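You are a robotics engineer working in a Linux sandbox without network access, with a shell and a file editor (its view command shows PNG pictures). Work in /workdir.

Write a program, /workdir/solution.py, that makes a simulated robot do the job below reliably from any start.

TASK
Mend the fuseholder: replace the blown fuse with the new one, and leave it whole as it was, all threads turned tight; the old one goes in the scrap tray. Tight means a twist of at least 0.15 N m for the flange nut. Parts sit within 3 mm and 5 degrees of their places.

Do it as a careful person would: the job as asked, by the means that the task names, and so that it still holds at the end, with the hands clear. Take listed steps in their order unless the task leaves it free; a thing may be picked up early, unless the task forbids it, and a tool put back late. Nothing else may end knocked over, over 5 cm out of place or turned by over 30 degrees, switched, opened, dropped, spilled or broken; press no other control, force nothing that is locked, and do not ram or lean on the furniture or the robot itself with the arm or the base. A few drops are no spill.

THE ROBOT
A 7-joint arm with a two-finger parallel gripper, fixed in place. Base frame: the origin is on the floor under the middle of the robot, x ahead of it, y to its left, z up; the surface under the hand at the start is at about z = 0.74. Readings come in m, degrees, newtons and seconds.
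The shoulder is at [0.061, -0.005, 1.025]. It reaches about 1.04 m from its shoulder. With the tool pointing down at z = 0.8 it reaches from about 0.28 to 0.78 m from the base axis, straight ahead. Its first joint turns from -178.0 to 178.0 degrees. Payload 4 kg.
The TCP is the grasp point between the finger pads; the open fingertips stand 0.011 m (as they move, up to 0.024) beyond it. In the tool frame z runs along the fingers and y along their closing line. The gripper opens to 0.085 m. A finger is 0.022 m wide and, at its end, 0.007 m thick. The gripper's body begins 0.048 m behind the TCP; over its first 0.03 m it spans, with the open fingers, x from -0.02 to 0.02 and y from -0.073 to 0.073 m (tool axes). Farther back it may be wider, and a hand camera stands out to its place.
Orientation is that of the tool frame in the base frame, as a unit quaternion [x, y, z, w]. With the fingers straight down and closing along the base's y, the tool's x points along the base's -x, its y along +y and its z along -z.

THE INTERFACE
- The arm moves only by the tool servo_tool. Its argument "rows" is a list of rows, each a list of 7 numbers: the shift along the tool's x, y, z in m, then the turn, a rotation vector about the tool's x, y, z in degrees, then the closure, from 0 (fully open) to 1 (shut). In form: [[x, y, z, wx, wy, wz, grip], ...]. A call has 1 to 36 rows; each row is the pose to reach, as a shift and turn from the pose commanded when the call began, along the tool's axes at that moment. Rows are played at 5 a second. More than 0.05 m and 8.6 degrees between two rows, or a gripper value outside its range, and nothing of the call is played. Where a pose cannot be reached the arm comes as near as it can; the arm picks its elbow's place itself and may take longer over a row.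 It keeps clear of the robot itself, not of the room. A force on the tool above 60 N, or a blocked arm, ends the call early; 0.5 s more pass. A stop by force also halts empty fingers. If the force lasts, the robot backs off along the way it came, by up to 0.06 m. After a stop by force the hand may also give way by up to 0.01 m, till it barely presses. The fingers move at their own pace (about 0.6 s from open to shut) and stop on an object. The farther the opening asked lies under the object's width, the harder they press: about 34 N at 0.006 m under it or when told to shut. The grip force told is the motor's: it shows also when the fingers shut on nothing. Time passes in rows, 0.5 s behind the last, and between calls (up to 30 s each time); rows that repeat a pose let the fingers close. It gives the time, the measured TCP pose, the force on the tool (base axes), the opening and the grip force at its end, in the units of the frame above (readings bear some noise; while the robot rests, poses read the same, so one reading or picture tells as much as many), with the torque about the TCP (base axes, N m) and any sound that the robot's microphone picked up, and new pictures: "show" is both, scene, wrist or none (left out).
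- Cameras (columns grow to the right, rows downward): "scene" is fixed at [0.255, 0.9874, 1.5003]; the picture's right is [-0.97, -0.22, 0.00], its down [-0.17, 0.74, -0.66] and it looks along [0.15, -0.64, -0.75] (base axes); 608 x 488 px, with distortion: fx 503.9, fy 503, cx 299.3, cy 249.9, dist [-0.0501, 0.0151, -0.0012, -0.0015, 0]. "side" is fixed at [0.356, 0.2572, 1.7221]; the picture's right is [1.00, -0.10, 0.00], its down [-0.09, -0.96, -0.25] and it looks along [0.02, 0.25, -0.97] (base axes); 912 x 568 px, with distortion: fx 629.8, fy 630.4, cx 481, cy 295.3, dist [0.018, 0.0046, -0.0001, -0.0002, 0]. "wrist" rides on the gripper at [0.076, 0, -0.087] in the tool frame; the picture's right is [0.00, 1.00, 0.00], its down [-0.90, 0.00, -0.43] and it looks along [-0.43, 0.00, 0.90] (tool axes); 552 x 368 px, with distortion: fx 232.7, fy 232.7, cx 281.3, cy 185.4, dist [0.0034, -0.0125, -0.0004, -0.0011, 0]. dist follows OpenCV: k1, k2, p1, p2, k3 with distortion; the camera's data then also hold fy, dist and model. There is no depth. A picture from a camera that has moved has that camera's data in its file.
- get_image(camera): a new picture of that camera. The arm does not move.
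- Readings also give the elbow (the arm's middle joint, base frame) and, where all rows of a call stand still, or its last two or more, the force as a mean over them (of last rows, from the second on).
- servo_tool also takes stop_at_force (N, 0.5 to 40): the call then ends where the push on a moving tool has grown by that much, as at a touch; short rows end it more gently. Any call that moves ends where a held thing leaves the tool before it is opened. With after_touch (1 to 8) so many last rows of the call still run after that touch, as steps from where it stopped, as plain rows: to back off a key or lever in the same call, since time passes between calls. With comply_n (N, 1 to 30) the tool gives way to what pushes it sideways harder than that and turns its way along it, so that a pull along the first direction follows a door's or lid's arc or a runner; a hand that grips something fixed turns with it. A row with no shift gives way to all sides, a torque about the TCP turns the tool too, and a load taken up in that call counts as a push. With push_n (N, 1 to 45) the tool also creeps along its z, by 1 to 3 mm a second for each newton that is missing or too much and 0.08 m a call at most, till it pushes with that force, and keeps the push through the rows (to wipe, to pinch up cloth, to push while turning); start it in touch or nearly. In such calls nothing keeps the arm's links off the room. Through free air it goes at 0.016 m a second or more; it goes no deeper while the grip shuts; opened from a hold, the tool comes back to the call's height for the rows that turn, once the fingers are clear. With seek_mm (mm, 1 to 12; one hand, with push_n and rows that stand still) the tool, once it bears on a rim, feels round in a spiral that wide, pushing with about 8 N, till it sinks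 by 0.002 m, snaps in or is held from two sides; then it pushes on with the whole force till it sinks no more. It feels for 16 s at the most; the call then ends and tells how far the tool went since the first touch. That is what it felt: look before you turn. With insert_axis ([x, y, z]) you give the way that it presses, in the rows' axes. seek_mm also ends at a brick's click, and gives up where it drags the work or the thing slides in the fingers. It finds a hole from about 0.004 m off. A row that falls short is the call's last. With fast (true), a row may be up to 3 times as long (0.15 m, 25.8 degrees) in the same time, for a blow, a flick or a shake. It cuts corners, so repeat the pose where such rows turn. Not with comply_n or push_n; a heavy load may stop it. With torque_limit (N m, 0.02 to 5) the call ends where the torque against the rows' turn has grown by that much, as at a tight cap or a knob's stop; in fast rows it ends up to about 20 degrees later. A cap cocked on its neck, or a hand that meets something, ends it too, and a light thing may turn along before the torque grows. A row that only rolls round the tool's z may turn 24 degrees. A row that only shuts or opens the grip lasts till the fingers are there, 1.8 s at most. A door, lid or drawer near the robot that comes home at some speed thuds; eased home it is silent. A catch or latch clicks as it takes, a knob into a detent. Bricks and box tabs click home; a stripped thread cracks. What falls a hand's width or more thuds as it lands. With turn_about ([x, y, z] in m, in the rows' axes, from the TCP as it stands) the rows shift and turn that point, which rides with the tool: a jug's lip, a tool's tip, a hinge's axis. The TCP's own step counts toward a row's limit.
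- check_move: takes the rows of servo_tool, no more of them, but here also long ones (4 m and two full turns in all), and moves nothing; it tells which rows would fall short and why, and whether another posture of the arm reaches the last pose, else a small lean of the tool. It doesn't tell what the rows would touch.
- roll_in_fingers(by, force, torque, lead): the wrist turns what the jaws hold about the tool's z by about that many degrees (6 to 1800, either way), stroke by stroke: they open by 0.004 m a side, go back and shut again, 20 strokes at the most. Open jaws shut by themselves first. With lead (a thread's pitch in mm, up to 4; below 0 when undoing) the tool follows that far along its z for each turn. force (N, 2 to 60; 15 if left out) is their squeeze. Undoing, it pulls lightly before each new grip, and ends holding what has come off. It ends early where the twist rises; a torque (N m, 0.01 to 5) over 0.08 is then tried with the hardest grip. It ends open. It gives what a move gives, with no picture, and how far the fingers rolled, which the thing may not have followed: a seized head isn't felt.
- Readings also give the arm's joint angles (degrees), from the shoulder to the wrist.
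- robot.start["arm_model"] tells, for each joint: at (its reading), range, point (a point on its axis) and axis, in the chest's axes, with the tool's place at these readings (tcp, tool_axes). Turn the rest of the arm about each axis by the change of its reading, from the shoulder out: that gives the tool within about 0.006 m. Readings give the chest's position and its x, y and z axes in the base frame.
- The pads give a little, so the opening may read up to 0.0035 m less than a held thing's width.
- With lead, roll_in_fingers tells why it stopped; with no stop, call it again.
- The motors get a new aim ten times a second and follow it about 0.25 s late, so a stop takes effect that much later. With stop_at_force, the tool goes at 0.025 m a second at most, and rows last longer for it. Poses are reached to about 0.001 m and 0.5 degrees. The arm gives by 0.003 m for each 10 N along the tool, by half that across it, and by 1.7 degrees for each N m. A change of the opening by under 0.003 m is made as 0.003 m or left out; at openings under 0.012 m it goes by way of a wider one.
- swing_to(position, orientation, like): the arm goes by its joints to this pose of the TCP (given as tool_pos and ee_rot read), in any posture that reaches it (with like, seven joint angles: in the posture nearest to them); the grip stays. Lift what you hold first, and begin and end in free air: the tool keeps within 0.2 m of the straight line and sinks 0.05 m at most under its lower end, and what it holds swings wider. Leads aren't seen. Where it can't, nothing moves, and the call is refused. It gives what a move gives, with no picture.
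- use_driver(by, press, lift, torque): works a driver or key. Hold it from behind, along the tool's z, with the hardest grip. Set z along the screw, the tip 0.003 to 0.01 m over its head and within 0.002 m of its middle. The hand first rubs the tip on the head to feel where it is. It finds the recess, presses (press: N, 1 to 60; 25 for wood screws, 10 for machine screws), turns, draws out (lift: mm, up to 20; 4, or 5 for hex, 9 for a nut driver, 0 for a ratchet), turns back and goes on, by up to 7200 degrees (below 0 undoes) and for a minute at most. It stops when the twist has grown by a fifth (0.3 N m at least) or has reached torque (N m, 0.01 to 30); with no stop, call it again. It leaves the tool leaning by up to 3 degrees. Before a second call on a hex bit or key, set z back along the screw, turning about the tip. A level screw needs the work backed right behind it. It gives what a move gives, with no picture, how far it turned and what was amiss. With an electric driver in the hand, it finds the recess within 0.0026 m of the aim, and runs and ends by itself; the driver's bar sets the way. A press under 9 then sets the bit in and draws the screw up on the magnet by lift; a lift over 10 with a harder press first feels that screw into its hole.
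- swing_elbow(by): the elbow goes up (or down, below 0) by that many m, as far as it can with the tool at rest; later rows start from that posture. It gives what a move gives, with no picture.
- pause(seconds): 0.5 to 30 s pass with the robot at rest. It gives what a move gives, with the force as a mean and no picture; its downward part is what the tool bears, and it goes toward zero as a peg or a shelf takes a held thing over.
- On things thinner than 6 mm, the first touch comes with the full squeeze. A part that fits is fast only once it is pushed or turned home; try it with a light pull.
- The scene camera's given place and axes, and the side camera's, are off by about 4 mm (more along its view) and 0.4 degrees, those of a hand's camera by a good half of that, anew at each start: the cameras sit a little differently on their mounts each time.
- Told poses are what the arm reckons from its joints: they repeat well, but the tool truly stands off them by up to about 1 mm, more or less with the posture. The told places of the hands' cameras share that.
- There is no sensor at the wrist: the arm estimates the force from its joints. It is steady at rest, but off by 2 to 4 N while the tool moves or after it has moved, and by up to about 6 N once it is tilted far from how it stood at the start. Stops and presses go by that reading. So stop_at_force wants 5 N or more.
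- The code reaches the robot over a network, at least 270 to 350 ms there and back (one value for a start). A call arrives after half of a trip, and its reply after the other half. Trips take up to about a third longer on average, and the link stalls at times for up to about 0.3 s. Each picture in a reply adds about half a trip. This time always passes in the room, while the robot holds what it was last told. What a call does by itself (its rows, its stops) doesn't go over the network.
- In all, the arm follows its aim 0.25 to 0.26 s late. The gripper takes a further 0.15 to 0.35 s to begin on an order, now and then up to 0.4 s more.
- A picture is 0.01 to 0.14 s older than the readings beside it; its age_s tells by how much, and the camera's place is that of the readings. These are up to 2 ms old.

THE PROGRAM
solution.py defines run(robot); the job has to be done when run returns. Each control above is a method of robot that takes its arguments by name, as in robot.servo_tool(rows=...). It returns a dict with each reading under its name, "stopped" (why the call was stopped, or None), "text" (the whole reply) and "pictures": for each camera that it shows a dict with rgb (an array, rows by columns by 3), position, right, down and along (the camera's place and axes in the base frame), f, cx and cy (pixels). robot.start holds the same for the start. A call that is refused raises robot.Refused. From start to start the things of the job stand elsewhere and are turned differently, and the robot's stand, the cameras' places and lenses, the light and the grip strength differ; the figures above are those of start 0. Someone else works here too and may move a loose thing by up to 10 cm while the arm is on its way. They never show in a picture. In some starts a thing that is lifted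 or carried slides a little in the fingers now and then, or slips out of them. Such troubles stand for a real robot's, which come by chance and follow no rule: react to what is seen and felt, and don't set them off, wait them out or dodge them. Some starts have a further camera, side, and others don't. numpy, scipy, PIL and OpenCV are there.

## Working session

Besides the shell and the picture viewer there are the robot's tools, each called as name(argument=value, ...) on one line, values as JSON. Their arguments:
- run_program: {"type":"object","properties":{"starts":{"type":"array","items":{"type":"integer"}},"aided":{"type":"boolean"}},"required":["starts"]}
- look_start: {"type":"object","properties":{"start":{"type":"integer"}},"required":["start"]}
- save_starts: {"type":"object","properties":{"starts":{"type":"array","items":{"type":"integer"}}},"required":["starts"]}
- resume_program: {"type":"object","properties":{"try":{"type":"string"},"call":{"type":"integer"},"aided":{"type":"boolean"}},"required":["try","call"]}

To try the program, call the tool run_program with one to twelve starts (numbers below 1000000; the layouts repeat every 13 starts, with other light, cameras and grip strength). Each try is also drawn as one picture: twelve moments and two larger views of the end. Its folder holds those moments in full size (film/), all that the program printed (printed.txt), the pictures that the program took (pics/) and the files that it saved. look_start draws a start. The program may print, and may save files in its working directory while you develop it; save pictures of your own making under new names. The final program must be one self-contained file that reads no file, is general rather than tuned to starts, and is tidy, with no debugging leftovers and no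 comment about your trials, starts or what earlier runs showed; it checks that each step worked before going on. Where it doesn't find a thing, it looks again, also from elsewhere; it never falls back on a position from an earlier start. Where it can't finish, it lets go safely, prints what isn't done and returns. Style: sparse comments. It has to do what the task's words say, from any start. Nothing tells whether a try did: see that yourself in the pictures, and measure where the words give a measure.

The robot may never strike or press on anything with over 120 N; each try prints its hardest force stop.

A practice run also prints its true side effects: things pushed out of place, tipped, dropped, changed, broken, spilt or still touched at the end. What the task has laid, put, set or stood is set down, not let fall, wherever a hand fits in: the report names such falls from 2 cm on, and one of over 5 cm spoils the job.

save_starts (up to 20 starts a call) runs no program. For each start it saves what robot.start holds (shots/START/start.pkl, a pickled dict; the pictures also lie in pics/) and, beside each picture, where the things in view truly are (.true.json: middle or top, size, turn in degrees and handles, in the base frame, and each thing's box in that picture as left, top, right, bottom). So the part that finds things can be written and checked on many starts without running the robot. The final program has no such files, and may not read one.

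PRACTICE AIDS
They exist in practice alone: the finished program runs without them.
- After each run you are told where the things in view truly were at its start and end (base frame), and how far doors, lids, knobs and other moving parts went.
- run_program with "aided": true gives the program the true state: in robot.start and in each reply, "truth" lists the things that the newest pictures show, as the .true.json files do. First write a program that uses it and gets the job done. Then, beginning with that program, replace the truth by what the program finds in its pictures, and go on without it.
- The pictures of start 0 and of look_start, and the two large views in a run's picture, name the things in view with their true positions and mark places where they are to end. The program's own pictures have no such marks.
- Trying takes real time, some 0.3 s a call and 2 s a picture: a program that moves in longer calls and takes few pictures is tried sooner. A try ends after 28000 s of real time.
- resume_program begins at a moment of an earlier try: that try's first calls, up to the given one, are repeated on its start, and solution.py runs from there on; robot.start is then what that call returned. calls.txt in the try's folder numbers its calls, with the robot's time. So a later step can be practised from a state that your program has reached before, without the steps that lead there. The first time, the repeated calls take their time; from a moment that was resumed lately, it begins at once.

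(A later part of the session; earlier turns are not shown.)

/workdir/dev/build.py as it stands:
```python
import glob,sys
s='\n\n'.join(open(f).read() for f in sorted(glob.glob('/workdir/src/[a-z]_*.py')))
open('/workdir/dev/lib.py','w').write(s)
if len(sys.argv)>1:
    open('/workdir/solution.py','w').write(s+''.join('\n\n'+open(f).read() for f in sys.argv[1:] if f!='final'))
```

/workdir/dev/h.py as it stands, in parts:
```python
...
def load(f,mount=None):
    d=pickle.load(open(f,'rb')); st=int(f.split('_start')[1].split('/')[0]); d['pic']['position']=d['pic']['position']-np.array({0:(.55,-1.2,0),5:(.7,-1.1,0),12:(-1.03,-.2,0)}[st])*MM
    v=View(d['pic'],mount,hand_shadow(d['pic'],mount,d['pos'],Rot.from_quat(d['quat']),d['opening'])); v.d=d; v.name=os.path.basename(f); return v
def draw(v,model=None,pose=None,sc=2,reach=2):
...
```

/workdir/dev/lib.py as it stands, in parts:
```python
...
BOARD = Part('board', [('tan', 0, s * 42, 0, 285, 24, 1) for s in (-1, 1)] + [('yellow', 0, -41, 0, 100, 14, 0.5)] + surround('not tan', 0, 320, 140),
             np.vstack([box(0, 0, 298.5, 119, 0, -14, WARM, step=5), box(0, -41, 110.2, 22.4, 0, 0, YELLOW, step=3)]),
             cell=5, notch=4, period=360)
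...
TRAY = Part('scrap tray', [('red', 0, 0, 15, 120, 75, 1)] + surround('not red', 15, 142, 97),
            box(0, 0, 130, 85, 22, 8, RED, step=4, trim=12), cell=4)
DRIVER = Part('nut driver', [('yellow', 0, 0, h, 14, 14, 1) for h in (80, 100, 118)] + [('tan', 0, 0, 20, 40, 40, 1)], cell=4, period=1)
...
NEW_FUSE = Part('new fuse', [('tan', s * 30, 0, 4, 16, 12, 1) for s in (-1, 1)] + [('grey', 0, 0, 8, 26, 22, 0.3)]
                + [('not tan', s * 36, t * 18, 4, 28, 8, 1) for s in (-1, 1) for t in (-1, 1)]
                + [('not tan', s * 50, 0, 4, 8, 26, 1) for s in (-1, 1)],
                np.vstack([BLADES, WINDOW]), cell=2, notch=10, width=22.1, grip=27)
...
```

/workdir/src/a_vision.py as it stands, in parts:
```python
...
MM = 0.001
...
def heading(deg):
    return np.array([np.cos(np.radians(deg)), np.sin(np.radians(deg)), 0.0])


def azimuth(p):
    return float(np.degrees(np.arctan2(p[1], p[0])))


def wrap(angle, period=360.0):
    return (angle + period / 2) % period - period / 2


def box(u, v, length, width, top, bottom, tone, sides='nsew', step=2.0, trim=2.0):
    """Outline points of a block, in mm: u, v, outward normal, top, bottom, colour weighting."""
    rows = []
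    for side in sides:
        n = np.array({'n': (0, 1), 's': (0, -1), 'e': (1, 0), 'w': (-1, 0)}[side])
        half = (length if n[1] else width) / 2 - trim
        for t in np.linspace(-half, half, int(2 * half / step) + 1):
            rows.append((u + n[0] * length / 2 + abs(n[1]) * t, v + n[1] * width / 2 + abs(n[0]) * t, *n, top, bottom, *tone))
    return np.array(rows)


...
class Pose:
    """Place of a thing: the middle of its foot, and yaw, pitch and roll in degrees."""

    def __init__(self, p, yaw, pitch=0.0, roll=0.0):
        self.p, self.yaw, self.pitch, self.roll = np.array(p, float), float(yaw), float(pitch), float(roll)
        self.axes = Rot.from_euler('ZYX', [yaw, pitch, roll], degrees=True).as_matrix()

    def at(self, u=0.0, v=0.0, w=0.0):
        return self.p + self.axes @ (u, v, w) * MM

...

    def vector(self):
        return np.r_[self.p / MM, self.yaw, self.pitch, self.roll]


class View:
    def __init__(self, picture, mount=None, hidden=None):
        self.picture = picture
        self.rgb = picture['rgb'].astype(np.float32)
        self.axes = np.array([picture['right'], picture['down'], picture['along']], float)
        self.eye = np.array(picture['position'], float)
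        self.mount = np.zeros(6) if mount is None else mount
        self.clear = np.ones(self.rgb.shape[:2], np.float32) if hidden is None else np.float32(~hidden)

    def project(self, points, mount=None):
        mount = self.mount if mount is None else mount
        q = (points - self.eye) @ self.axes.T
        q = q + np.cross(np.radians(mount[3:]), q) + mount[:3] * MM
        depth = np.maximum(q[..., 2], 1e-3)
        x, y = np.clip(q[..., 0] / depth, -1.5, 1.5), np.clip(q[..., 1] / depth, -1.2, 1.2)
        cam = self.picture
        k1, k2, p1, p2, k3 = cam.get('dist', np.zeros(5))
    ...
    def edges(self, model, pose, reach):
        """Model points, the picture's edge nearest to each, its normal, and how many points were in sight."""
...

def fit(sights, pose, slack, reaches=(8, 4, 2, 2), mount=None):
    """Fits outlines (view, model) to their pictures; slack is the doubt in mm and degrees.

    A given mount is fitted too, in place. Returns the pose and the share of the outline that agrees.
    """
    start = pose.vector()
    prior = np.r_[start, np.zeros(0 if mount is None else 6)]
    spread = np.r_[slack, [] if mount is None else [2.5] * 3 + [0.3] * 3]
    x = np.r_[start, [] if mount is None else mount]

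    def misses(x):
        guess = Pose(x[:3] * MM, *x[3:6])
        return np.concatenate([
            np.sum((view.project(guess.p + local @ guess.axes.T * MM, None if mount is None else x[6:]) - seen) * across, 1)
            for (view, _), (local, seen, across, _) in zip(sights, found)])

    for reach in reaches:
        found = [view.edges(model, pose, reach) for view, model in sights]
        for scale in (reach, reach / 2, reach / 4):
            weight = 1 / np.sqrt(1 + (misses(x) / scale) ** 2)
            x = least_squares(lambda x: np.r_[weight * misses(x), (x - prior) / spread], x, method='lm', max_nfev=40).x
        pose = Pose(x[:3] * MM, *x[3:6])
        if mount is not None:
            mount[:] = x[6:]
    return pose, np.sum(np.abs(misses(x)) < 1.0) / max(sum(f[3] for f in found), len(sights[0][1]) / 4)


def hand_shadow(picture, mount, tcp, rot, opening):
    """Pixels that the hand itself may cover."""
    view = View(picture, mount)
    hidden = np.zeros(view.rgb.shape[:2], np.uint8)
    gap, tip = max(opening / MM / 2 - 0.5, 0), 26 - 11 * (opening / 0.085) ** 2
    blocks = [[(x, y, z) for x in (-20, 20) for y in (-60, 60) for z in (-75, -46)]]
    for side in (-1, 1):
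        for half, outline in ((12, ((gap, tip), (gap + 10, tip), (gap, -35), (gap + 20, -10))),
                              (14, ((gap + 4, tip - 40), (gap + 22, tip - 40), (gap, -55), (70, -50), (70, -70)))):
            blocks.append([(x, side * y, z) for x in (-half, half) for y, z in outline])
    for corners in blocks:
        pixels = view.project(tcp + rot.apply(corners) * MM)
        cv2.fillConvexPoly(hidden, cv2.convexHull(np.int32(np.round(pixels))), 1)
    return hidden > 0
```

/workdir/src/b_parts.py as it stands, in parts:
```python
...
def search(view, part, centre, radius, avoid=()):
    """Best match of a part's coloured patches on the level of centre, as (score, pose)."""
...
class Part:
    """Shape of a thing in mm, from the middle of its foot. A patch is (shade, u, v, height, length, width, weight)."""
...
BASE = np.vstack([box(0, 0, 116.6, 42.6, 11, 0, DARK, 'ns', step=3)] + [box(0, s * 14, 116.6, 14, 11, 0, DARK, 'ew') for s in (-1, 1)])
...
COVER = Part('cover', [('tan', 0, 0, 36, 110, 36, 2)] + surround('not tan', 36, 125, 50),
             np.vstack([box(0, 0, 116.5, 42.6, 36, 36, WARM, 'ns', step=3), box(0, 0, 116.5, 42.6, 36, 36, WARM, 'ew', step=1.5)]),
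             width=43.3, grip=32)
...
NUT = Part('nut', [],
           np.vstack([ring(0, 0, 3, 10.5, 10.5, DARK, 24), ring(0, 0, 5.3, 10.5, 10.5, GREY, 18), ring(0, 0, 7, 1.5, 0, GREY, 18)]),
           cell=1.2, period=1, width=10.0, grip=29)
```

View /tmp/m.png

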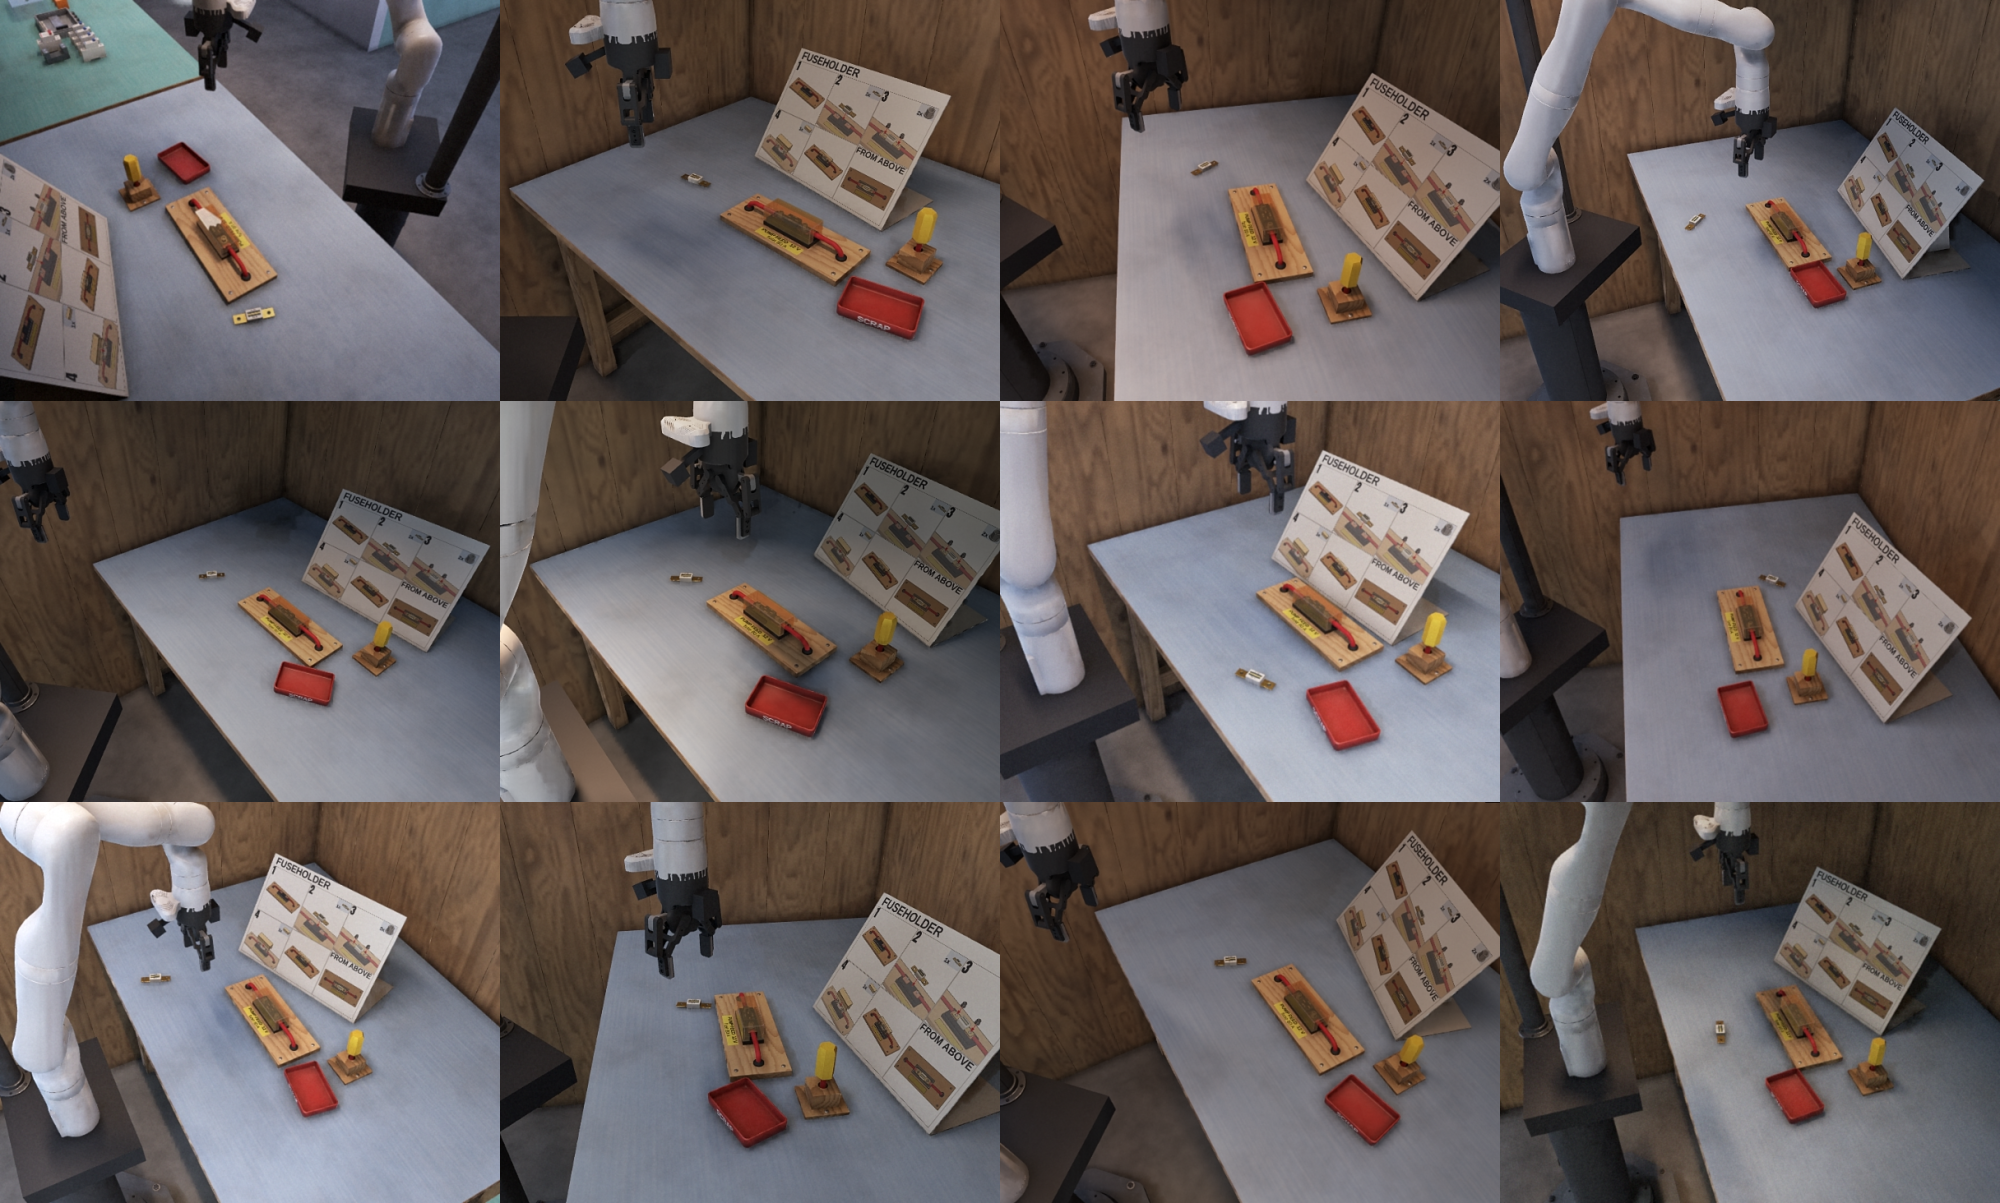

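```bash
cd /workdir && python - <<'E'
import re
s=open('src/a_vision.py').read()
s=s.replace('''    def vector(self):
        return np.r_[self.p / MM, self.yaw, self.pitch, self.roll]
''','''    def vector(self):
        return np.r_[self.p / MM, self.yaw, self.pitch, self.roll]

    def shifted(self, u=0.0, v=0.0, w=0.0, *turn):
        return self @ Pose(np.array([u, v, w]) * MM, *turn)

    def raised(self, by):
        return Pose(self.p + by * MM * Z, self.yaw, self.pitch, self.roll)

    def inverse(self):
        return Pose.of(-self.p @ self.axes, self.axes.T, -self.yaw)

    def __matmul__(self, other):
        return Pose.of(self.p + self.axes @ other.p, self.axes @ other.axes, self.yaw + other.yaw)

    @staticmethod
    def of(p, axes, rough_yaw):
        yaw, pitch, roll = Rot.from_matrix(axes).as_euler('ZYX', degrees=True)
        return Pose(p, nearest(yaw, rough_yaw), pitch, roll)
''')
s=s.replace("def __init__(self, p, yaw, pitch=0.0, roll=0.0):","def __init__(self, p, yaw=0.0, pitch=0.0, roll=0.0):")
s=s.replace('''def box(u, v''','''def nearest(angle, to, period=360.0):
    return to + wrap(angle - to, period)


def gap_between(p, q):
    return float(np.linalg.norm((p - q)[:2])) / MM


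def box(u, v''',1)
a=s.index('def fit('); b=s.index('def hand_shadow')
s=s[:a]+'''def fit(sights, start, slack, reaches=(8, 4, 2, 2), mount=None):
    """Fits outlines (view, model) to their pictures; slack is the doubt along and about the thing's axes.

    A given mount is fitted too, in place. Returns the pose and the share of the outline that agrees.
    """
    spread = np.r_[slack, [] if mount is None else [2.5] * 3 + [0.3] * 3]
    x, pose = np.r_[np.zeros(6), [] if mount is None else mount], start

    def misses(x):
        p, axes = start.at(*x[:3]), start.axes @ Rot.from_euler('ZYX', x[3:6], degrees=True).as_matrix()
        return np.concatenate([
            np.sum((view.project(p + local @ axes.T * MM, None if mount is None else x[6:]) - seen) * across, 1)
            for (view, _), (local, seen, across, _) in zip(sights, found)])

    for reach in reaches:
        found = [view.edges(model, pose, reach) for view, model in sights]
        for scale in (reach, reach / 2, reach / 4):
            weight = 1 / np.sqrt(1 + (misses(x) / scale) ** 2)
            x = least_squares(lambda x: np.r_[weight * misses(x), x / spread], x, method='lm', max_nfev=40).x
        pose = start.shifted(*x[:6])
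        if mount is not None:
            mount[:] = x[6:]
    return pose, np.sum(np.abs(misses(x)) < 1.0) / max(sum(f[3] for f in found), len(sights[0][1]) / 4)


def hand_shadow(view, hand, opening):
    """Pixels that the hand itself may cover."""
    hidden = np.zeros(view.rgb.shape[:2], np.uint8)
    gap, tip = max(opening / 2 - 0.5, 0), 11 * (opening / 85) ** 2 - 26
    blocks = [[(u, v, w) for u in (-20, 20) for v in (-60, 60) for w in (46, 75)]]
    for side in (-1, 1):
        for half, outline in ((12, ((gap, tip), (gap + 10, tip), (gap, 35), (gap + 20, 10))),
                              (14, ((gap + 4, tip + 40), (gap + 22, tip + 40), (gap, 55), (70, 50), (70, 70)))):
            blocks.append([(u, side * v, w) for u in (-half, half) for v, w in outline])
    for corners in blocks:
        pixels = view.project(np.array([hand.at(*corner) for corner in corners]))
        cv2.fillConvexPoly(hidden, cv2.convexHull(np.int32(np.round(pixels))), 1)
    return hidden > 0
'''
s=s.replace('''    def __init__(self, picture, mount=None, hidden=None):''','''    def __init__(self, picture, mount=None):''')
s=s.replace('''        self.clear = np.ones(self.rgb.shape[:2], np.float32) if hidden is None else np.float32(~hidden)''','''        self.clear = np.ones(self.rgb.shape[:2], np.float32)''')
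open('src/a_vision.py','w').write(s)
h=open('dev/h.py').read()
h=h.replace("v=View(d['pic'],mount,hand_shadow(d['pic'],mount,d['pos'],Rot.from_quat(d['quat']),d['opening'])); v.d=d;","v=View(d['pic'],mount); v.hand=Pose.of(d['pos'],Rot.from_quat(d['quat']).as_matrix()*(-1,1,-1),d['yaw']); v.clear[hand_shadow(v,v.hand,d['opening']*1000)]=0; v.d=d;")
open('dev/h.py','w').write(h)
E
cat > src/c_hand.py <<'E'
MIRROR = np.array([-1.0, 1.0, -1.0])
SPAN = 85.0
TIP = 24.2
REACH = 0.724


class Trouble(Exception):
    """A step did not work."""


class Dropped(Trouble):
    """The held thing left the fingers."""


class Hand:
    """The gripper. Its poses have u away from the camera, v along the closing line and w up the fingers."""

    def __init__(self, robot):
        self.robot, self.mount = robot, np.zeros(6)
        self.held = self.hold = None
        self.read(robot.start)
        self.aim, self.gap = self.pose, min(self.opening, SPAN)
        self.eye = self.pose.local(robot.start['pictures']['wrist']['position'])
        joints, tcp = np.array(robot.start['arm_model']['point']), robot.start['arm_model']['tcp']
        self.shoulder = robot.start['chest position'] + joints[1] @ np.array(robot.start['chest axes'])
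        self.wrist = np.linalg.norm(joints[5] - tcp) / MM

    def read(self, reply):
        self.reply, self.opening = reply, reply['opening'] / MM
        p = np.array(reply['tool_pos'])
        self.pose = Pose.of(p, Rot.from_quat(reply['ee_rot']).as_matrix() * MIRROR, azimuth(p) - 180 + reply['joint angles'][6])

    def upright(self, p, yaw):
        """Fingers down at p, leaning outward only as far as the arm's reach demands."""
        across, along = heading(azimuth(p - self.shoulder) - yaw)[1::-1]
        for lean in np.arange(0, 30, 0.5):
            pose = Pose(p, yaw, -lean * along, lean * across)
            if np.linalg.norm(pose.at(w=self.wrist) - self.shoulder) <= REACH:
                break
        return pose

    def play(self, steps, pivot=None, **options):
        """Plays (pose, opening) steps and tells whether they ran to their end."""
        anchor, back, rows = np.zeros(3) if pivot is None else pivot, self.aim.inverse(), []
        for pose, gap in steps:
            step = back @ pose
            turn = Rot.from_matrix(step.axes).as_rotvec(degrees=True)
            rows.append(np.r_[(step.at(*anchor) - anchor * MM) * MIRROR, turn * MIRROR, 1 - gap / SPAN].round(7).tolist())
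        if pivot is not None:
            options['turn_about'] = (pivot * MM * MIRROR).tolist()
        self.read(self.robot.servo_tool(rows=rows, **options))
        whole = not self.reply['stopped'] and 'out of reach' not in self.reply['text']
        self.aim, self.gap = steps[-1][0] if whole else self.pose, steps[-1][1]
        if self.held and self.opening < self.held.width - 4:
            raise Dropped(f'the {self.held.name} slipped out')
        return whole

    def follow(self, poses, pace=30.0, **options):
        steps, a = [], self.aim.vector()
        for b in (pose.vector() for pose in poses):
            count = int(max(np.linalg.norm((b - a)[:3]) / pace, np.linalg.norm((b - a)[3:]) / 8)) + 1
            steps += [(Pose(x[:3] * MM, *x[3:]), self.gap) for x in np.linspace(a, b, count + 1)[1:]]
            a = b
        return all(self.play(steps[i:i + 20], **options) for i in range(0, len(steps), 20))

    def move(self, *poses, pace=30.0):
        if not self.follow(poses, pace):
            raise Trouble(f'a move ended early ({self.reply["stopped"] or "out of reach"})')

    def rise(self, by, pace=10.0):
        self.move(self.aim.raised(by), pace=pace)

    def feel(self, pose, force=6.0, pace=3.0):
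        """Moves gently and tells whether something was touched on the way."""
        return not self.follow([pose], pace, stop_at_force=force)

    def jaws(self, gap):
        self.play([(self.aim, gap)])

    def twist(self, pivot, steps):
        """Plays (turn, rise, opening) steps about a line along the fingers, pivot mm ahead of them."""
        poses = [(self.aim.shifted(pivot, 0, rise, turn).shifted(-pivot), gap) for turn, rise, gap in steps]
        if not self.play(poses, np.array([pivot, 0.0, 0.0])):
            raise Trouble(f'a turn ended early ({self.reply["stopped"] or "out of reach"})')

    def look(self):
        self.play([(self.aim, self.gap)], show='wrist')
        self.aim = self.pose
        view = View(dict(self.reply['pictures']['wrist'], position=self.pose.at(*self.eye)), self.mount)
        if not self.held:
            view.clear[hand_shadow(view, self.pose, self.opening)] = 0
        return view

    def thing(self):
        return self.pose @ self.hold

    def placing(self, pose):
        """The hand's pose that brings the held thing to the given one."""
        return pose @ self.hold.inverse()

    def let_go(self, gap):
        self.held = None
        self.jaws(gap)
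E
python dev/build.py && python - <<'E'
import sys; sys.path.insert(0,'/workdir/dev')
from h import *
import time
for st in (0,5,12):
    m=np.zeros(6); fs=sorted(glob.glob(f'/workdir/runs/016_start{st}/s0[1-4]*.pkl')); vs=[load(f,m) for f in fs]
    s=pickle.load(open(f'/workdir/shots/{st}/start.pkl','rb')); t0=time.time()
    sc,b=search(View(s['pictures']['scene']),BOARD,np.array([.4,.1,.755]),.7)
    sc,b=search(vs[0],BOARD,b.p,.06); print(sc,b.vector())
    for k in range(1,5):
        b,sh=fit([(v,BOARD.outline) for v in vs[:k]],b,(10,10,2,4,.05,.05),mount=m); print('  ',b.vector(),round(sh,2),m,round(time.time()-t0,1))
    for part in (TRAY,NEW_FUSE,DRIVER):
        print(part.name,[ (round(r[0],2), r[1] and b.local(r[1].p)[:2].round()) for r in (search(v,part,b.at(w=-15),.5,[(b,300,120)]) for v in vs)])
E
```

```text
0.7976964116096497 [436.13 461.31 755.   316.     0.     0.  ]
   [435.98 462.78 754.48 315.17  -0.    -0.  ] 0.96 [ 0.06 -0.41  0.7  -0.06 -0.1  -0.04] 0.5
   [434.58 463.33 754.73 315.11  -0.02  -0.02] 0.9 [ 0.46  0.74 -0.08 -0.1  -0.16 -0.08] 0.7
   [434.98 463.3  754.93 314.92  -0.04  -0.05] 0.93 [-0.35  0.87  0.26 -0.1  -0.03 -0.22] 0.9
   [434.69 463.19 755.13 315.08  -0.01  -0.08] 0.94 [-1.04  0.86  0.33 -0.03  0.04 -0.01] 1.1
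scrap tray [(0.76, array([263., -48.])), (0.68, array([247., -51.])), (0.3, array([-124.,  100.])), (0.33, array([231., -66.]))]
new fuse [(0.15, array([216., 133.])), (0.77, array([-197.,   30.])), (0.78, array([-197.,   30.])), (0.11, array([242., 372.]))]
nut driver [(0.13, array([-48., -71.])), (0.05, array([198.,  73.])), (0.04, array([-187., -373.])), (0.06, array([130., 283.]))]
0.8068627715110779 [586.11  71.48 755.   272.     0.     0.  ]
   [588.61  68.67 754.23 270.    -0.    -0.01] 0.92 [ 0.15 -0.36  1.16  0.   -0.33 -0.14] 0.5
   [585.09  69.32 753.86 269.85  -0.02  -0.03] 0.88 [ 2.61  0.54  0.92 -0.03 -0.18 -0.16] 0.7
   [585.07  69.49 753.61 269.95  -0.05  -0.05] 0.92 [ 2.43  1.14  0.95  0.11 -0.17 -0.02] 0.9
   [585.    69.44 753.44 269.93  -0.07  -0.08] 0.94 [ 2.22  0.95  0.63  0.05 -0.14 -0.04] 1.1
scrap tray [(0.94, array([ 188., -126.])), (0.64, array([ 193., -126.])), (0.3, array([-130.,  103.])), (0.44, array([ 157., -134.]))]
new fuse [(0.19, array([216., 134.])), (0.74, array([-271.,  -37.])), (0.08, array([-104., -146.])), (0.1, array([180., -85.]))]
nut driver [(0.16, array([-52., -72.])), (0.05, array([200.,  76.])), (0.06, array([-152., -328.])), (0.06, array([188.,  76.]))]
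0.8075660467147827 [606.42 428.92 755.   316.     0.     0.  ]
   [609.66 427.26 754.46 314.92  -0.    -0.  ] 0.95 [ 0.07 -0.17  0.86 -0.12 -0.11 -0.04] 0.5
   [611.61 427.84 755.47 315.    -0.02  -0.02] 0.87 [-0.67 -0.05 -1.78  0.03 -0.45 -0.2 ] 0.7
   [611.89 427.64 756.04 314.92  -0.04  -0.05] 0.9 [-1.83  0.17 -1.02  0.15 -0.28 -0.19] 0.9
   [611.73 427.67 756.39 315.01  -0.05  -0.08] 0.93 [-2.01 -0.02 -0.73  0.16 -0.27 -0.09] 1.1
scrap tray [(0.91, array([ 240., -132.])), (0.83, array([ 244., -135.])), (0.3, array([-124., -180.])), (0.36, array([ 148., -140.]))]
new fuse [(0.91, array([ -10., -205.])), (0.91, array([  -9., -206.])), (0.91, array([ -10., -205.])), (0.85, array([  -9., -206.]))]
nut driver [(0.13, array([-42., -71.])), (0.05, array([201.,  71.])), (0.06, array([-178., -365.])), (0.06, array([136., 272.]))]
```

```bash
cd /workdir && cat >> src/b_parts.py <<'E'
OLD_FUSE = Part('blown fuse', [('tan', s * 30, 0, 4, 16, 12, 1) for s in (-1, 1)] + [('not tan', 0, 0, 14, 24, 16, 0.5)] + NEW_FUSE.patches[3:],
                BLADES, cell=2, notch=10, width=22.1, grip=27)
E
cat > src/d_job.py <<'E'
TABLE = 0.74
FOUND = 0.4

# Heights in mm over the board's top, and places along it.
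TABLE_TOP, TRAY_FLOOR, COVER_SEAT, FUSE_SEAT, NUT_START, NUT_TOP, COVER_TOP = -15.0, -11.0, 10.0, 19.0, 29.4, 34.0, 46.0
STUD = 31.0
LOW_GRIP = 53.8
OFF_CENTRE = 5.0
NUT_GAP = 16.0
HOVER = 45.0
NUDGES = [(0, 0), (0, 0), (1.2, 0), (-1.2, 0), (0, 1.2), (0, -1.2), (2.4, 0), (-2.4, 0)]


class Job:
    def __init__(self, robot):
        self.robot, self.hand = robot, Hand(robot)
        self.board = self.holder = self.driver = self.cover_top = None
        self.sights, self.places = [], {}

    def fixed_views(self):
        return [View(self.robot.get_image(camera=name)['pictures'][name]) for name in self.robot.start['pictures'] if name != 'wrist']

    def find_board(self):
        hand, centre = self.hand, np.array([0.4, 0.0, TABLE - TABLE_TOP * MM])
        score, board = max((search(view, BOARD, centre, 0.75) for view in self.fixed_views()), key=lambda hit: hit[0])
        for bearing in (0, 45, 90, -45, -90):
            if score < FOUND:
                hand.move(hand.upright(0.42 * heading(bearing) + 1.08 * Z, bearing - 30))
                score, board = search(hand.look(), BOARD, centre, 0.75)
        if score < FOUND:
            raise Trouble('the board is not in sight')
        return board

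    def adopt(self, board):
        self.board = board
        self.holder = Pose(board.p, nearest(board.yaw, azimuth(board.p) - 90, 180))

    def survey(self):
        """Finds the board, and the wrist camera's true seat from several views of it."""
        hand = self.hand
        self.adopt(self.find_board())
        fixed, self.sights = self.fixed_views(), []
        hand.jaws(SPAN)
        for v, w, turn in ((-150, 225, 0), (-50, 145, -90), (-40, 135, -180), (-20, 135, 0)):
            hand.move(hand.upright(self.holder.at(0, v, w), self.holder.yaw + turn))
            view = hand.look()
            if not self.sights:
                self.adopt(search(view, BOARD, self.board.p, 0.06)[1] or self.board)
            self.sights.append((view, BOARD.outline))
            board, share = fit(self.sights, self.board, (10, 10, 2, 4, 0.05, 0.05), mount=hand.mount)
            self.adopt(board)
        if share < 0.55:
            raise Trouble('the board does not match its pictures')
        self.driver = self.sight(DRIVER, fixed)
        for part in (TRAY, NEW_FUSE):
            self.places[part.name] = self.sight(part, [view for view, _ in self.sights[:3]] + fixed)
        hand.jaws(0)
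        self.cover_top = self.probe(0, COVER_TOP)
        if abs(self.cover_top - self.holder.at(w=COVER_TOP)[2]) > 5 * MM:
            raise Trouble('the cover is not at the height that the pictures gave')
        self.refit(Pose([*board.p[:2], self.cover_top - COVER_TOP * MM], board.yaw))

    def refit(self, board):
        self.adopt(fit(self.sights, board, (3, 3, 0.05, 1, 0.05, 0.05), (3, 2), self.hand.mount)[0])

    def sight(self, part, views):
        """Where on the table these views show the part best, if at all."""
        hits = [search(view, part, self.holder.at(w=TABLE_TOP), 0.55, self.taken(part)) for view in views]
        score, pose = max(hits, key=lambda hit: hit[0])
        return pose if score >= FOUND else None

    def taken(self, part):
        tray = self.places.get(TRAY.name)
        return [(self.holder, 300, 120)] + ([(tray, 140, 95)] if tray and part is NEW_FUSE else [])

    def probe(self, u, height):
        """Height of the fingertips where they touch the holder."""
        self.travel(self.holder.shifted(u, 0, height + TIP + 8))
        if not self.lower(self.holder.shifted(u, 0, height + TIP - 10), pace=2):
            raise Trouble('nothing was there to touch')
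        top = self.hand.pose.p[2] - TIP * MM
        self.hand.rise(12)
        return top

    def lower(self, pose, pace=3.0):
        """Goes down to pose and tells whether something stopped the hand; a stop that doesn't repeat is no touch."""
        for _ in range(4):
            before = self.hand.pose.p[2]
            if not self.hand.feel(pose, pace=pace):
                return False
            if before - self.hand.pose.p[2] < 0.7 * MM:
                break
        return True

    def floor(self, p):
        """Lowest height at which the TCP passes over p."""
        hand = self.hand
        u, v, _ = np.abs(self.holder.local(p))
        if self.driver and gap_between(p, self.driver.p) < 100:
            clear = 125
        elif not hand.held:
            clear = 60
        else:
            clear = 46 if np.hypot(max(u - 130, 0), max(v - 25, 0)) < 75 else 28
        return self.holder.p[2] + clear * MM + (-hand.hold.p[2] if hand.held else TIP * MM)

    def travel(self, goal):
        """Goes up, across and down to goal."""
        hand = self.hand
        a, b = hand.aim.vector(), goal.vector()
        count = int(max(np.linalg.norm((b - a)[:2]) / 25, np.linalg.norm((b - a)[3:]) / 7.5)) + 1
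        way = []
        if gap_between(hand.aim.p, goal.p) > 6 or abs(goal.yaw - hand.aim.yaw) > 6:
            for x in np.linspace(a, b, count + 1):
                x[2] = max(x[2], self.floor(x[:3] * MM) / MM)
                upright = hand.upright(x[:3] * MM, x[3])
                way.append(upright if np.hypot(upright.pitch, upright.roll) > np.hypot(*x[4:]) else Pose(x[:3] * MM, *x[3:]))
        hand.move(*way, goal)

    def room(self, pose):
        """How far the gripper's body and camera stay from the nut driver, in mm, up to what is plenty."""
        if not self.driver:
            return 35.0
        gaps = [gap_between(pose.at(u, v), self.driver.p) - radius for u, v, radius in ((-76, 0, 35), (0, -55, 25), (0, 0, 40), (0, 55, 25))]
        return min(min(gaps) - 17, 35.0)

    def facing(self, pose, period=180):
        """The same pose, turned by whole periods to suit the wrist's range, the driver and a view from the robot's side."""
        bearing = azimuth(pose.p)
        yaws = [yaw for yaw in pose.yaw + period * np.arange(-720 // period, 720 // period) if -338 < yaw - bearing < -22]
        return max((Pose(pose.p, yaw) for yaw in yaws), key=lambda p: self.room(p) - abs(p.yaw - bearing + 90) / 30)

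    def spot(self, view, part, guess, radius):
        """The part's pose in a near view, or None."""
        finders = (search, match) if part.patches else (match,)
        for finder in finders:
            _, rough = finder(view, part, guess.p, radius)
            if rough is not None:
                pose, share = fit([(view, part.outline)], rough, (5, 5, 0.2, 0.01 if part is NUT else 6, 0.05, 0.05), (5, 3, 2))
                if share > 0.6:
                    return Pose(pose.p, guess.yaw if part is NUT else nearest(pose.yaw, guess.yaw, 180))
        return None

    def seek(self, part, near):
        """Looks for a part that isn't where it was, first from the hand and then from the fixed cameras."""
        hand = self.hand
        centre = near.p if near else self.holder.at(0, -100)
        for turn in (0, -90, -180):
            hand.move(hand.aim.raised(max((self.holder.at(w=150)[2] - hand.aim.p[2]) / MM, 0)))
            hand.move(hand.upright(np.r_[centre[:2], hand.aim.p[2]], self.holder.yaw + turn))
            pose = self.sight(part, [hand.look()])
            if pose:
                return pose
        pose = self.sight(part, self.fixed_views())
        if pose is None:
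            raise Trouble(f'the {part.name} is not in sight')
        return pose

    def locate(self, part, key, height, ahead=0.0):
        """Looks from close above until the part is found at rest under the hand."""
        guess = self.places.get(key) or self.seek(part, None)
        for _ in range(6):
            guess = self.facing(guess, 60 if part is NUT else 180)
            self.travel(self.hand.upright(guess.at(-ahead, 0, height), guess.yaw))
            view = self.hand.look()
            seen = self.spot(view, part, guess, 0.03) or self.spot(view, part, guess, 0.12)
            self.places[key] = seen or self.seek(part, guess)
            if seen and gap_between(seen.p, guess.p) < 4 and abs(seen.yaw - guess.yaw) < 4:
                return seen
            guess = self.places[key]
        raise Trouble(f'the {part.name} could not be located')

    def grasp(self, part, pose, height, ahead=0.0):
        """Takes the part, which lies under the open hand."""
        hand = self.hand
        grip = hand.upright(pose.at(-ahead, 0, height), pose.yaw)
        hand.move(grip.raised((hand.aim.p[2] - grip.p[2]) / MM))
        if self.lower(grip, pace=5):
            hand.rise(HOVER)
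            raise Trouble(f'the fingers met something beside the {part.name}')
        hand.jaws(0)
        if not -1.5 < hand.opening - part.width < (0.6 if part is NUT else 1.5):
            hand.jaws(part.width + 16)
            hand.rise(HOVER)
            raise Trouble(f'the {part.name} was not gripped squarely')
        hold = hand.pose.inverse() @ pose
        hand.held, hand.hold = part, Pose(hold.p * (1, 0, 1), 0, hold.pitch)

    def fetch(self, part, key, ahead=0.0):
        self.hand.jaws(part.width + 20)
        self.grasp(part, self.locate(part, key, part.grip + HOVER, ahead), part.grip, ahead)
        self.hand.rise(15, pace=5)

    def check_hold(self):
        """Looks whether the held part has slid in the fingers."""
        hand = self.hand
        view = hand.look()
        part, believed = hand.held, hand.thing()
        seen, share = fit([(view, part.outline)], believed, (3, 0.2, 3, 0.2, 0.01 if part is NUT else 4, 0.2), (6, 4, 2, 2))
        slide = (believed.inverse() @ seen).vector()
        if share > 0.45 and (abs(slide[0]) > 1.2 or abs(slide[2]) > 2 or abs(slide[4]) > 2.5):
            hand.hold = hand.pose.inverse() @ seen

    def set_down(self, pose, key):
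        """Lowers the held part until it rests at pose, and lets go of it."""
        hand, part = self.hand, self.hand.held
        self.travel(hand.placing(pose).raised(14))
        touched = self.lower(hand.placing(pose).raised(-8))
        if not touched or hand.thing().p[2] - pose.p[2] > 9 * MM:
            hand.rise(20)
            raise Trouble(f'the {part.name} found no rest')
        hand.let_go(part.width + 13)
        self.places[key] = pose
        hand.rise(HOVER)

    def insert(self, seat, lift, slack):
        """Lowers the held part on to its seat; lift clears what it may catch on, and slack tells caught from seated."""
        hand = self.hand
        self.travel(hand.placing(seat).raised(lift))
        for nudge in NUDGES:
            self.check_hold()
            target = hand.placing(seat.shifted(*nudge))
            hand.move(target.raised(lift - 2))
            if self.lower(target.raised(-8), pace=2) and hand.thing().p[2] - seat.p[2] < slack * MM:
                return
            hand.rise(lift - (hand.thing().p[2] - seat.p[2]) / MM)
        raise Trouble(f'the {hand.held.name} did not go on')

    def free_spot(self):
        others = [(self.places[part.name], part) for part in (TRAY, NEW_FUSE) if self.places.get(part.name)]

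        def merit(spot):
            gaps = [np.linalg.norm(np.maximum(np.abs(spot.local(pose.at(*point[:2]))[:2]) - (59, 22), 0))
                    for pose, part in others for point in part.outline[::4]]
            return min(gaps + [45]) - gap_between(spot.p, self.holder.p) / 20
        return max((self.holder.shifted(u, v, TABLE_TOP) for v in (-115, -145, -175) for u in range(-120, 121, 40)), key=merit)

    def take_cover_off(self):
        hand, seat = self.hand, self.holder.shifted(w=COVER_SEAT)
        hand.jaws(COVER.width + 17)
        self.travel(seat.raised(COVER.grip + HOVER))
        hand.look()
        self.grasp(COVER, seat, COVER.grip)
        hand.rise(15, pace=4)
        self.set_down(self.free_spot(), 'cover')
        hand.jaws(SPAN)
        for v, turn in ((-30, -90), (0, 0)):
            self.travel(self.holder.shifted(0, v, 85, turn))
            self.sights.append((hand.look(), np.vstack([BOARD.outline, BASE])))
        self.refit(self.board)

    def strokes(self, side, turn, rise, count, press=0.0):
        """Turns the nut a flat at a time; the fingers have no room for more beside the fuse."""
        steps = []
        for k in range(count):
            start, end = k * rise, (k + 1) * rise
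            steps += [(0, start, 0)] + [(0, start - press, 0)] * (press > 0) + [(turn * j / 3, end - press, 0) for j in (1, 2, 3, 3)]
            steps += [(turn, end - press, NUT_GAP)] + [(turn * j / 3, end, NUT_GAP) for j in (2, 1, 0, 0)]
        self.hand.twist(-side * OFF_CENTRE, steps)

    def nut_grip(self, side, height, turn):
        return self.holder.shifted(side * STUD, 0, height, turn).shifted(side * OFF_CENTRE)

    def comes_up(self):
        """Pulls lightly on the gripped nut and tells whether it follows."""
        hand = self.hand
        before = hand.pose.p[2]
        hand.rise(5)
        if hand.pose.p[2] - before > 3 * MM:
            return True
        hand.rise(-5)
        return False

    def take_nut_off(self, side):
        hand, high = self.hand, NUT_START + NUT.grip
        hand.jaws(NUT_GAP)
        self.travel(self.nut_grip(side, LOW_GRIP + 18, -30))
        hand.look()
        if self.lower(self.nut_grip(side, LOW_GRIP, -30), pace=4) and hand.pose.p[2] > self.holder.at(w=LOW_GRIP + 1.5)[2]:
            raise Trouble('the fingers did not get down beside the nut')
        for done in range(3, 61, 3):
            self.strokes(side, 60, (high - LOW_GRIP) / 36 * (done <= 36), 3)
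            if done >= 33:
                hand.jaws(0)
                if abs(hand.opening - NUT.width) > 2:
                    raise Trouble('the nut is not between the fingers')
                if self.comes_up():
                    break
        else:
            raise Trouble('the nut does not come off')
        hand.held, hand.hold = NUT, Pose(np.array([-side * OFF_CENTRE, 0, -NUT.grip]) * MM)
        hand.rise(8, pace=4)
        self.set_down(self.holder.shifted(side * 85, -36), ('nut', side))

    def scrap_old_fuse(self):
        hand, seat = self.hand, self.holder.shifted(w=FUSE_SEAT)
        hand.jaws(OLD_FUSE.width + 18)
        self.locate(TRAY, TRAY.name, 130)
        self.travel(seat.raised(OLD_FUSE.grip + HOVER))
        hand.look()
        self.grasp(OLD_FUSE, seat, OLD_FUSE.grip + 2)
        hand.rise(22, pace=4)
        tray = self.facing(self.places[TRAY.name])
        self.travel(hand.placing(tray.raised(45)))
        tray = self.facing(self.locate(TRAY, TRAY.name, 110))
        spots = [tray.shifted(0, v, TRAY_FLOOR - TABLE_TOP, turn) for v in (0, -8, 8) for turn in (0, -15, 15)]
        self.set_down(max(spots, key=self.room), OLD_FUSE.name)

    def fit_new_fuse(self):
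        hand, seat = self.hand, self.holder.shifted(w=FUSE_SEAT)
        self.fetch(NEW_FUSE, NEW_FUSE.name)
        self.insert(seat, 22, 6)
        hand.let_go(NEW_FUSE.width + 13)
        hand.rise(HOVER)

    def put_nut_on(self, side):
        hand = self.hand
        self.fetch(NUT, ('nut', side), -side * OFF_CENTRE)
        self.insert(self.holder.shifted(side * STUD, 0, NUT_START, 30), 14, 2.5)
        hand.twist(-side * OFF_CENTRE, [(0, -2.5, 0)] + [(-20 * j, -2.5, 0) for j in (1, 2, 3, 3)] + [(-60, 0, 0)])
        if self.comes_up():
            raise Trouble('the thread did not take')
        hand.let_go(NUT_GAP)
        hand.move(self.nut_grip(side, NUT_START + NUT.grip - 1, 30))
        self.strokes(side, -60, -0.12, 2, press=2)
        for _ in range(9):
            self.strokes(side, -60, -0.12, 3)

    def tighten(self, side):
        """Turns on until the nut wedges the squeezing fingers apart, which takes well over the twist asked for."""
        hand, narrowest = self.hand, NUT.width + 0.2
        for _ in range(15):
            hand.move(self.nut_grip(side, LOW_GRIP, 30))
            for turn in (0, -15, -15, -15, -15):
                hand.twist(-side * OFF_CENTRE, [(turn, 0, 0)])
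                narrowest = min(narrowest, hand.opening)
                if turn and hand.opening > narrowest + 0.55:
                    hand.jaws(NUT_GAP)
                    hand.rise(25)
                    hand.jaws(0)
                    if self.probe(side * STUD, NUT_TOP) > self.holder.at(w=NUT_TOP + 1.5)[2]:
                        raise Trouble('the nut is stiff but not down')
                    return
            hand.twist(-side * OFF_CENTRE, [(turn, 0, NUT_GAP) for turn in (0, 20, 40, 60)])
        raise Trouble('the nut does not come tight')

    def put_cover_on(self):
        hand, seat = self.hand, self.holder.shifted(w=COVER_SEAT)
        self.fetch(COVER, 'cover')
        self.insert(seat.raised(1), 32, 4.5)
        hand.let_go(COVER.width + 17)
        hand.rise(HOVER)
        hand.jaws(0)
        self.travel(self.holder.shifted(w=COVER_TOP + TIP + 6))
        hand.feel(self.holder.shifted(w=COVER_TOP + TIP - 20), force=28, pace=2)
        hand.move(self.holder.shifted(w=COVER_TOP + TIP + 6))
        hand.look()
        if self.probe(0, COVER_TOP) > self.cover_top + 0.6 * MM:
            raise Trouble('the cover did not snap home')


def run(robot):
    job = Job(robot)
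    steps = [(job.survey,), (job.take_cover_off,), (job.take_nut_off, -1), (job.take_nut_off, 1), (job.scrap_old_fuse,), (job.fit_new_fuse,),
             (job.put_nut_on, -1), (job.tighten, -1), (job.put_nut_on, 1), (job.tighten, 1), (job.put_cover_on,)]
    for step, *args in steps:
        try:
            step(*args)
        except Trouble as trouble:
            print('Not done:', trouble)
            return
    job.hand.rise(60, pace=30)
E
cat > dev/tail.py <<'E'
# ---- development logging ----
import pickle as _pk, traceback as _tb, time as _tm
np.set_printoptions(precision=1, suppress=True, linewidth=200)
_LOG = open('log.txt', 'w')
_S = dict(n=0, job=None, truth=None)
def _log(*a, loud=False):
    j = _S['job']
    line = '%6.1f ' % (j.hand.reply['clock'] if j else 0) + ' '.join(str(x) for x in a)
    _LOG.write(line + '\n'); _LOG.flush()
    if loud: print(line)
def _rel(p):
    j = _S['job']
    if p is None: return None
    return (j.holder.inverse() @ p).vector() if j and j.holder else p.vector()
def _truth(reply):
    out = []
    for t in reply.get('truth') or []:
        if 'centre' in t and 'leaf' not in t['name'] and 'driver' not in t['name']:
            v = _rel(Pose([*t['centre'][:2], t['foot_top_z'][0]], t['yaw']))
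            out.append('%s %s y%.0f t%s' % (t['name'][:7], v[:3], wrap(v[3], 180), t.get('tilt')))
    return ' | '.join(out)
_play = Hand.play
def _lplay(self, steps, pivot=None, **kw):
    try:
        return _play(self, steps, pivot, **kw)
    finally:
        r = self.reply
        skip = ('clock','tool_pos','ee_rot','contact_force','moment','opening','grip_force','joint angles','elbow','chest','joints allow','mean force', 'stopped in row')
        extra = ' | '.join(l for l in r['text'].split('\n') if not l.startswith(skip) and 'pic' not in l)[:200]
        _log('   play', len(steps), list(kw), 'at', _rel(self.pose), 'err', (self.pose.p - steps[-1][0].p) / MM, 'F', np.array(r['contact_force']), 'Mz', r['moment'][2], 'op %.1f' % self.opening, 'gf', r['grip_force'], (r['stopped'] or '')[:90], extra)
Hand.play = _lplay
_look = Hand.look
def _llook(self):
    v = _look(self); _S['n'] += 1
    _pk.dump(dict(pic=v.picture, mount=self.mount.copy(), hand=self.pose.vector(), opening=self.opening, held=self.held and self.held.name, hold=self.hold and self.hold.vector(),
                  holder=_S['job'].holder and _S['job'].holder.vector(), truth=self.reply.get('truth')), open('v%03d.pkl' % _S['n'], 'wb'))
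    _log('  LOOK', _S['n'], _truth(self.reply))
    return v
Hand.look = _llook
_fit = fit
def fit(sights, start, *a, **kw):
    pose, share = _fit(sights, start, *a, **kw)
    _log('  fit', len(sights), 'from', _rel(start), 'to', _rel(pose), 'share %.2f' % share)
    return pose, share
def _wrap(name, loud=False):
    f = getattr(Job, name)
    def g(self, *a, **kw):
        _S['job'] = self
        _log('>', name, *[getattr(x, 'name', x) for x in a if not isinstance(x, (Pose, list, View))])
        try:
            r = f(self, *a, **kw)
        except Trouble as e:
            if not getattr(e, 'told', 0): _log('! ', name, type(e).__name__, e, loud=True)
            e.told = 1
            raise
        _log('<', name, _rel(r) if isinstance(r, Pose) else r, loud=loud)
        return r
    setattr(Job, name, g)
for _n in 'survey take_cover_off take_nut_off scrap_old_fuse fit_new_fuse put_nut_on tighten put_cover_on sight probe locate seek grasp set_down insert comes_up check_hold recover'.split():
    if hasattr(Job, _n): _wrap(_n)
_run = run
def run(robot):
    t0 = _tm.process_time()
    try:
        _run(robot)
    except Exception:
        print(_tb.format_exc()); _LOG.write(_tb.format_exc())
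    j = _S['job']
    _log('END holder', j.holder.vector(), 'mount', j.hand.mount, 'cpu %.0f' % (_tm.process_time() - t0), loud=True)
E
python dev/build.py dev/tail.py && python -c "import ast;ast.parse(open('solution.py').read())"
```

```text
(no output)
```

run_program(starts=[0,5], aided=true)

```text
start 0: the program ran to its end; ended at 483 s after 152 calls; force stops 0; side effects: none; picture: runs/019_start0/film.png
truly, at the start (base frame, m): new fuse middle [0.316, 0.624, 0.747], turned -154.0 degrees; flange nut middle [0.413, 0.485, 0.784], turned -45.0 degrees; flange nut middle [0.457, 0.441, 0.784], turned -45.0 degrees; amber cover middle [0.435, 0.463, 0.783], turned -45.0 degrees; blown fuse middle [0.435, 0.463, 0.781], turned -45.0 degrees; scrap tray top [0.588, 0.244, 0.744], turned -36.0 degrees; nut driver middle [0.661, 0.371, 0.807], turned -45.0 degrees; scrap tray middle [0.588, 0.244, 0.751], turned -36.0 degrees
truly, at the end (base frame, m): new fuse middle [0.435, 0.463, 0.781], turned 135.0 degrees; flange nut middle [0.413, 0.485, 0.79], turned 15.0 degrees; flange nut middle [0.469, 0.378, 0.76], turned 165.0 degrees; amber cover middle [0.354, 0.381, 0.758], turned -45.0 degrees; blown fuse middle [0.589, 0.244, 0.751], turned -36.0 degrees; scrap tray top [0.588, 0.244, 0.744], turned -36.0 degrees; nut driver middle [0.661, 0.371, 0.807], turned -45.0 degrees; scrap tray middle [0.588, 0.244, 0.751], turned -36.0 degrees; leaflet middle [0.684, 0.691, 0.873], turned -60.0 degrees
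Traceback (most recent call last):
  File "solution.py", line 838, in run
    _run(robot)
    ~~~~^^^^^^^
  File "solution.py", line 767, in run
    step(*args)
    ~~~~^^^^^^^
  File "solution.py", line 824, in g
    r = f(self, *a, **kw)
  File "solution.py", line 724, in put_nut_on
    self.strokes(side, -60, -0.12, 2, press=2)
    ~~~~~~~~~~~~^^^^^^^^^^^^^^^^^^^^^^^^^^^^^^
  File "solution.py", line 658, in strokes
    self.hand.twist(-side * OFF_CENTRE, steps)
    ~~~~~~~~~~~~~~~^^^^^^^^^^^^^^^^^^^^^^^^^^^
  File "solution.py", line 377, in twist
    if not self.play(poses, np.array([pivot, 0.0, 0.0])):
           ~~~~~~~~~^^^^^^^^^^^^^^^^^^^^^^^^^^^^^^^^^^^^
  File "solution.py", line 798, in _lplay
    return _play(self, steps, pivot, **kw)
  File "solution.py", line 345, in play
    self.read(self.robot.servo_tool(rows=rows, **options))
              ~~~~~~~~~~~~~~~~~~~~~^^^^^^^^^^^^^^^^^^^^^^
Refused: row 8 steps farther than a row can; nothing moved

 482.5 END holder [435.  463.  755.3 -45.1   0.    0. ] mount [-2.2  0.9  0.8 -0.1  0.1 -0.1] cpu 7

start 5: the program ran to its end; ended at 437 s after 120 calls; force stops 0; side effects: fu blown is still touched; picture: runs/019_start5/film.png
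truly, at the start (base frame, m): new fuse middle [0.55, 0.341, 0.747], turned 136.0 degrees; flange nut middle [0.585, 0.1, 0.784], turned -90.0 degrees; flange nut middle [0.585, 0.039, 0.784], turned -90.0 degrees; amber cover middle [0.585, 0.07, 0.783], turned -90.0 degrees; blown fuse middle [0.585, 0.07, 0.781], turned -90.0 degrees; scrap tray top [0.458, -0.119, 0.744], turned -65.0 degrees; scrap tray middle [0.458, -0.119, 0.751], turned -65.0 degrees; nut driver middle [0.68, -0.155, 0.807], turned -90.0 degrees
truly, at the end (base frame, m): new fuse middle [0.55, 0.341, 0.747], turned 136.0 degrees; flange nut middle [0.549, 0.154, 0.76], turned 120.0 degrees; flange nut middle [0.549, -0.015, 0.76], turned 120.0 degrees; amber cover middle [0.47, 0.071, 0.758], turned -91.0 degrees; blown fuse middle [0.453, -0.108, 0.826], turned -65.0 degrees; scrap tray top [0.458, -0.119, 0.744], turned -65.0 degrees; scrap tray middle [0.458, -0.119, 0.751], turned -65.0 degrees; nut driver middle [0.68, -0.155, 0.807], turned -90.0 degrees
 436.4 !  locate Trouble the scrap tray could not be located
Not done: the scrap tray could not be located
 436.4 END holder [585.   69.4 754.9 -89.9   0.    0. ] mount [ 1.4  0.8  2.3  0.  -0.2  0.1] cpu 7
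```

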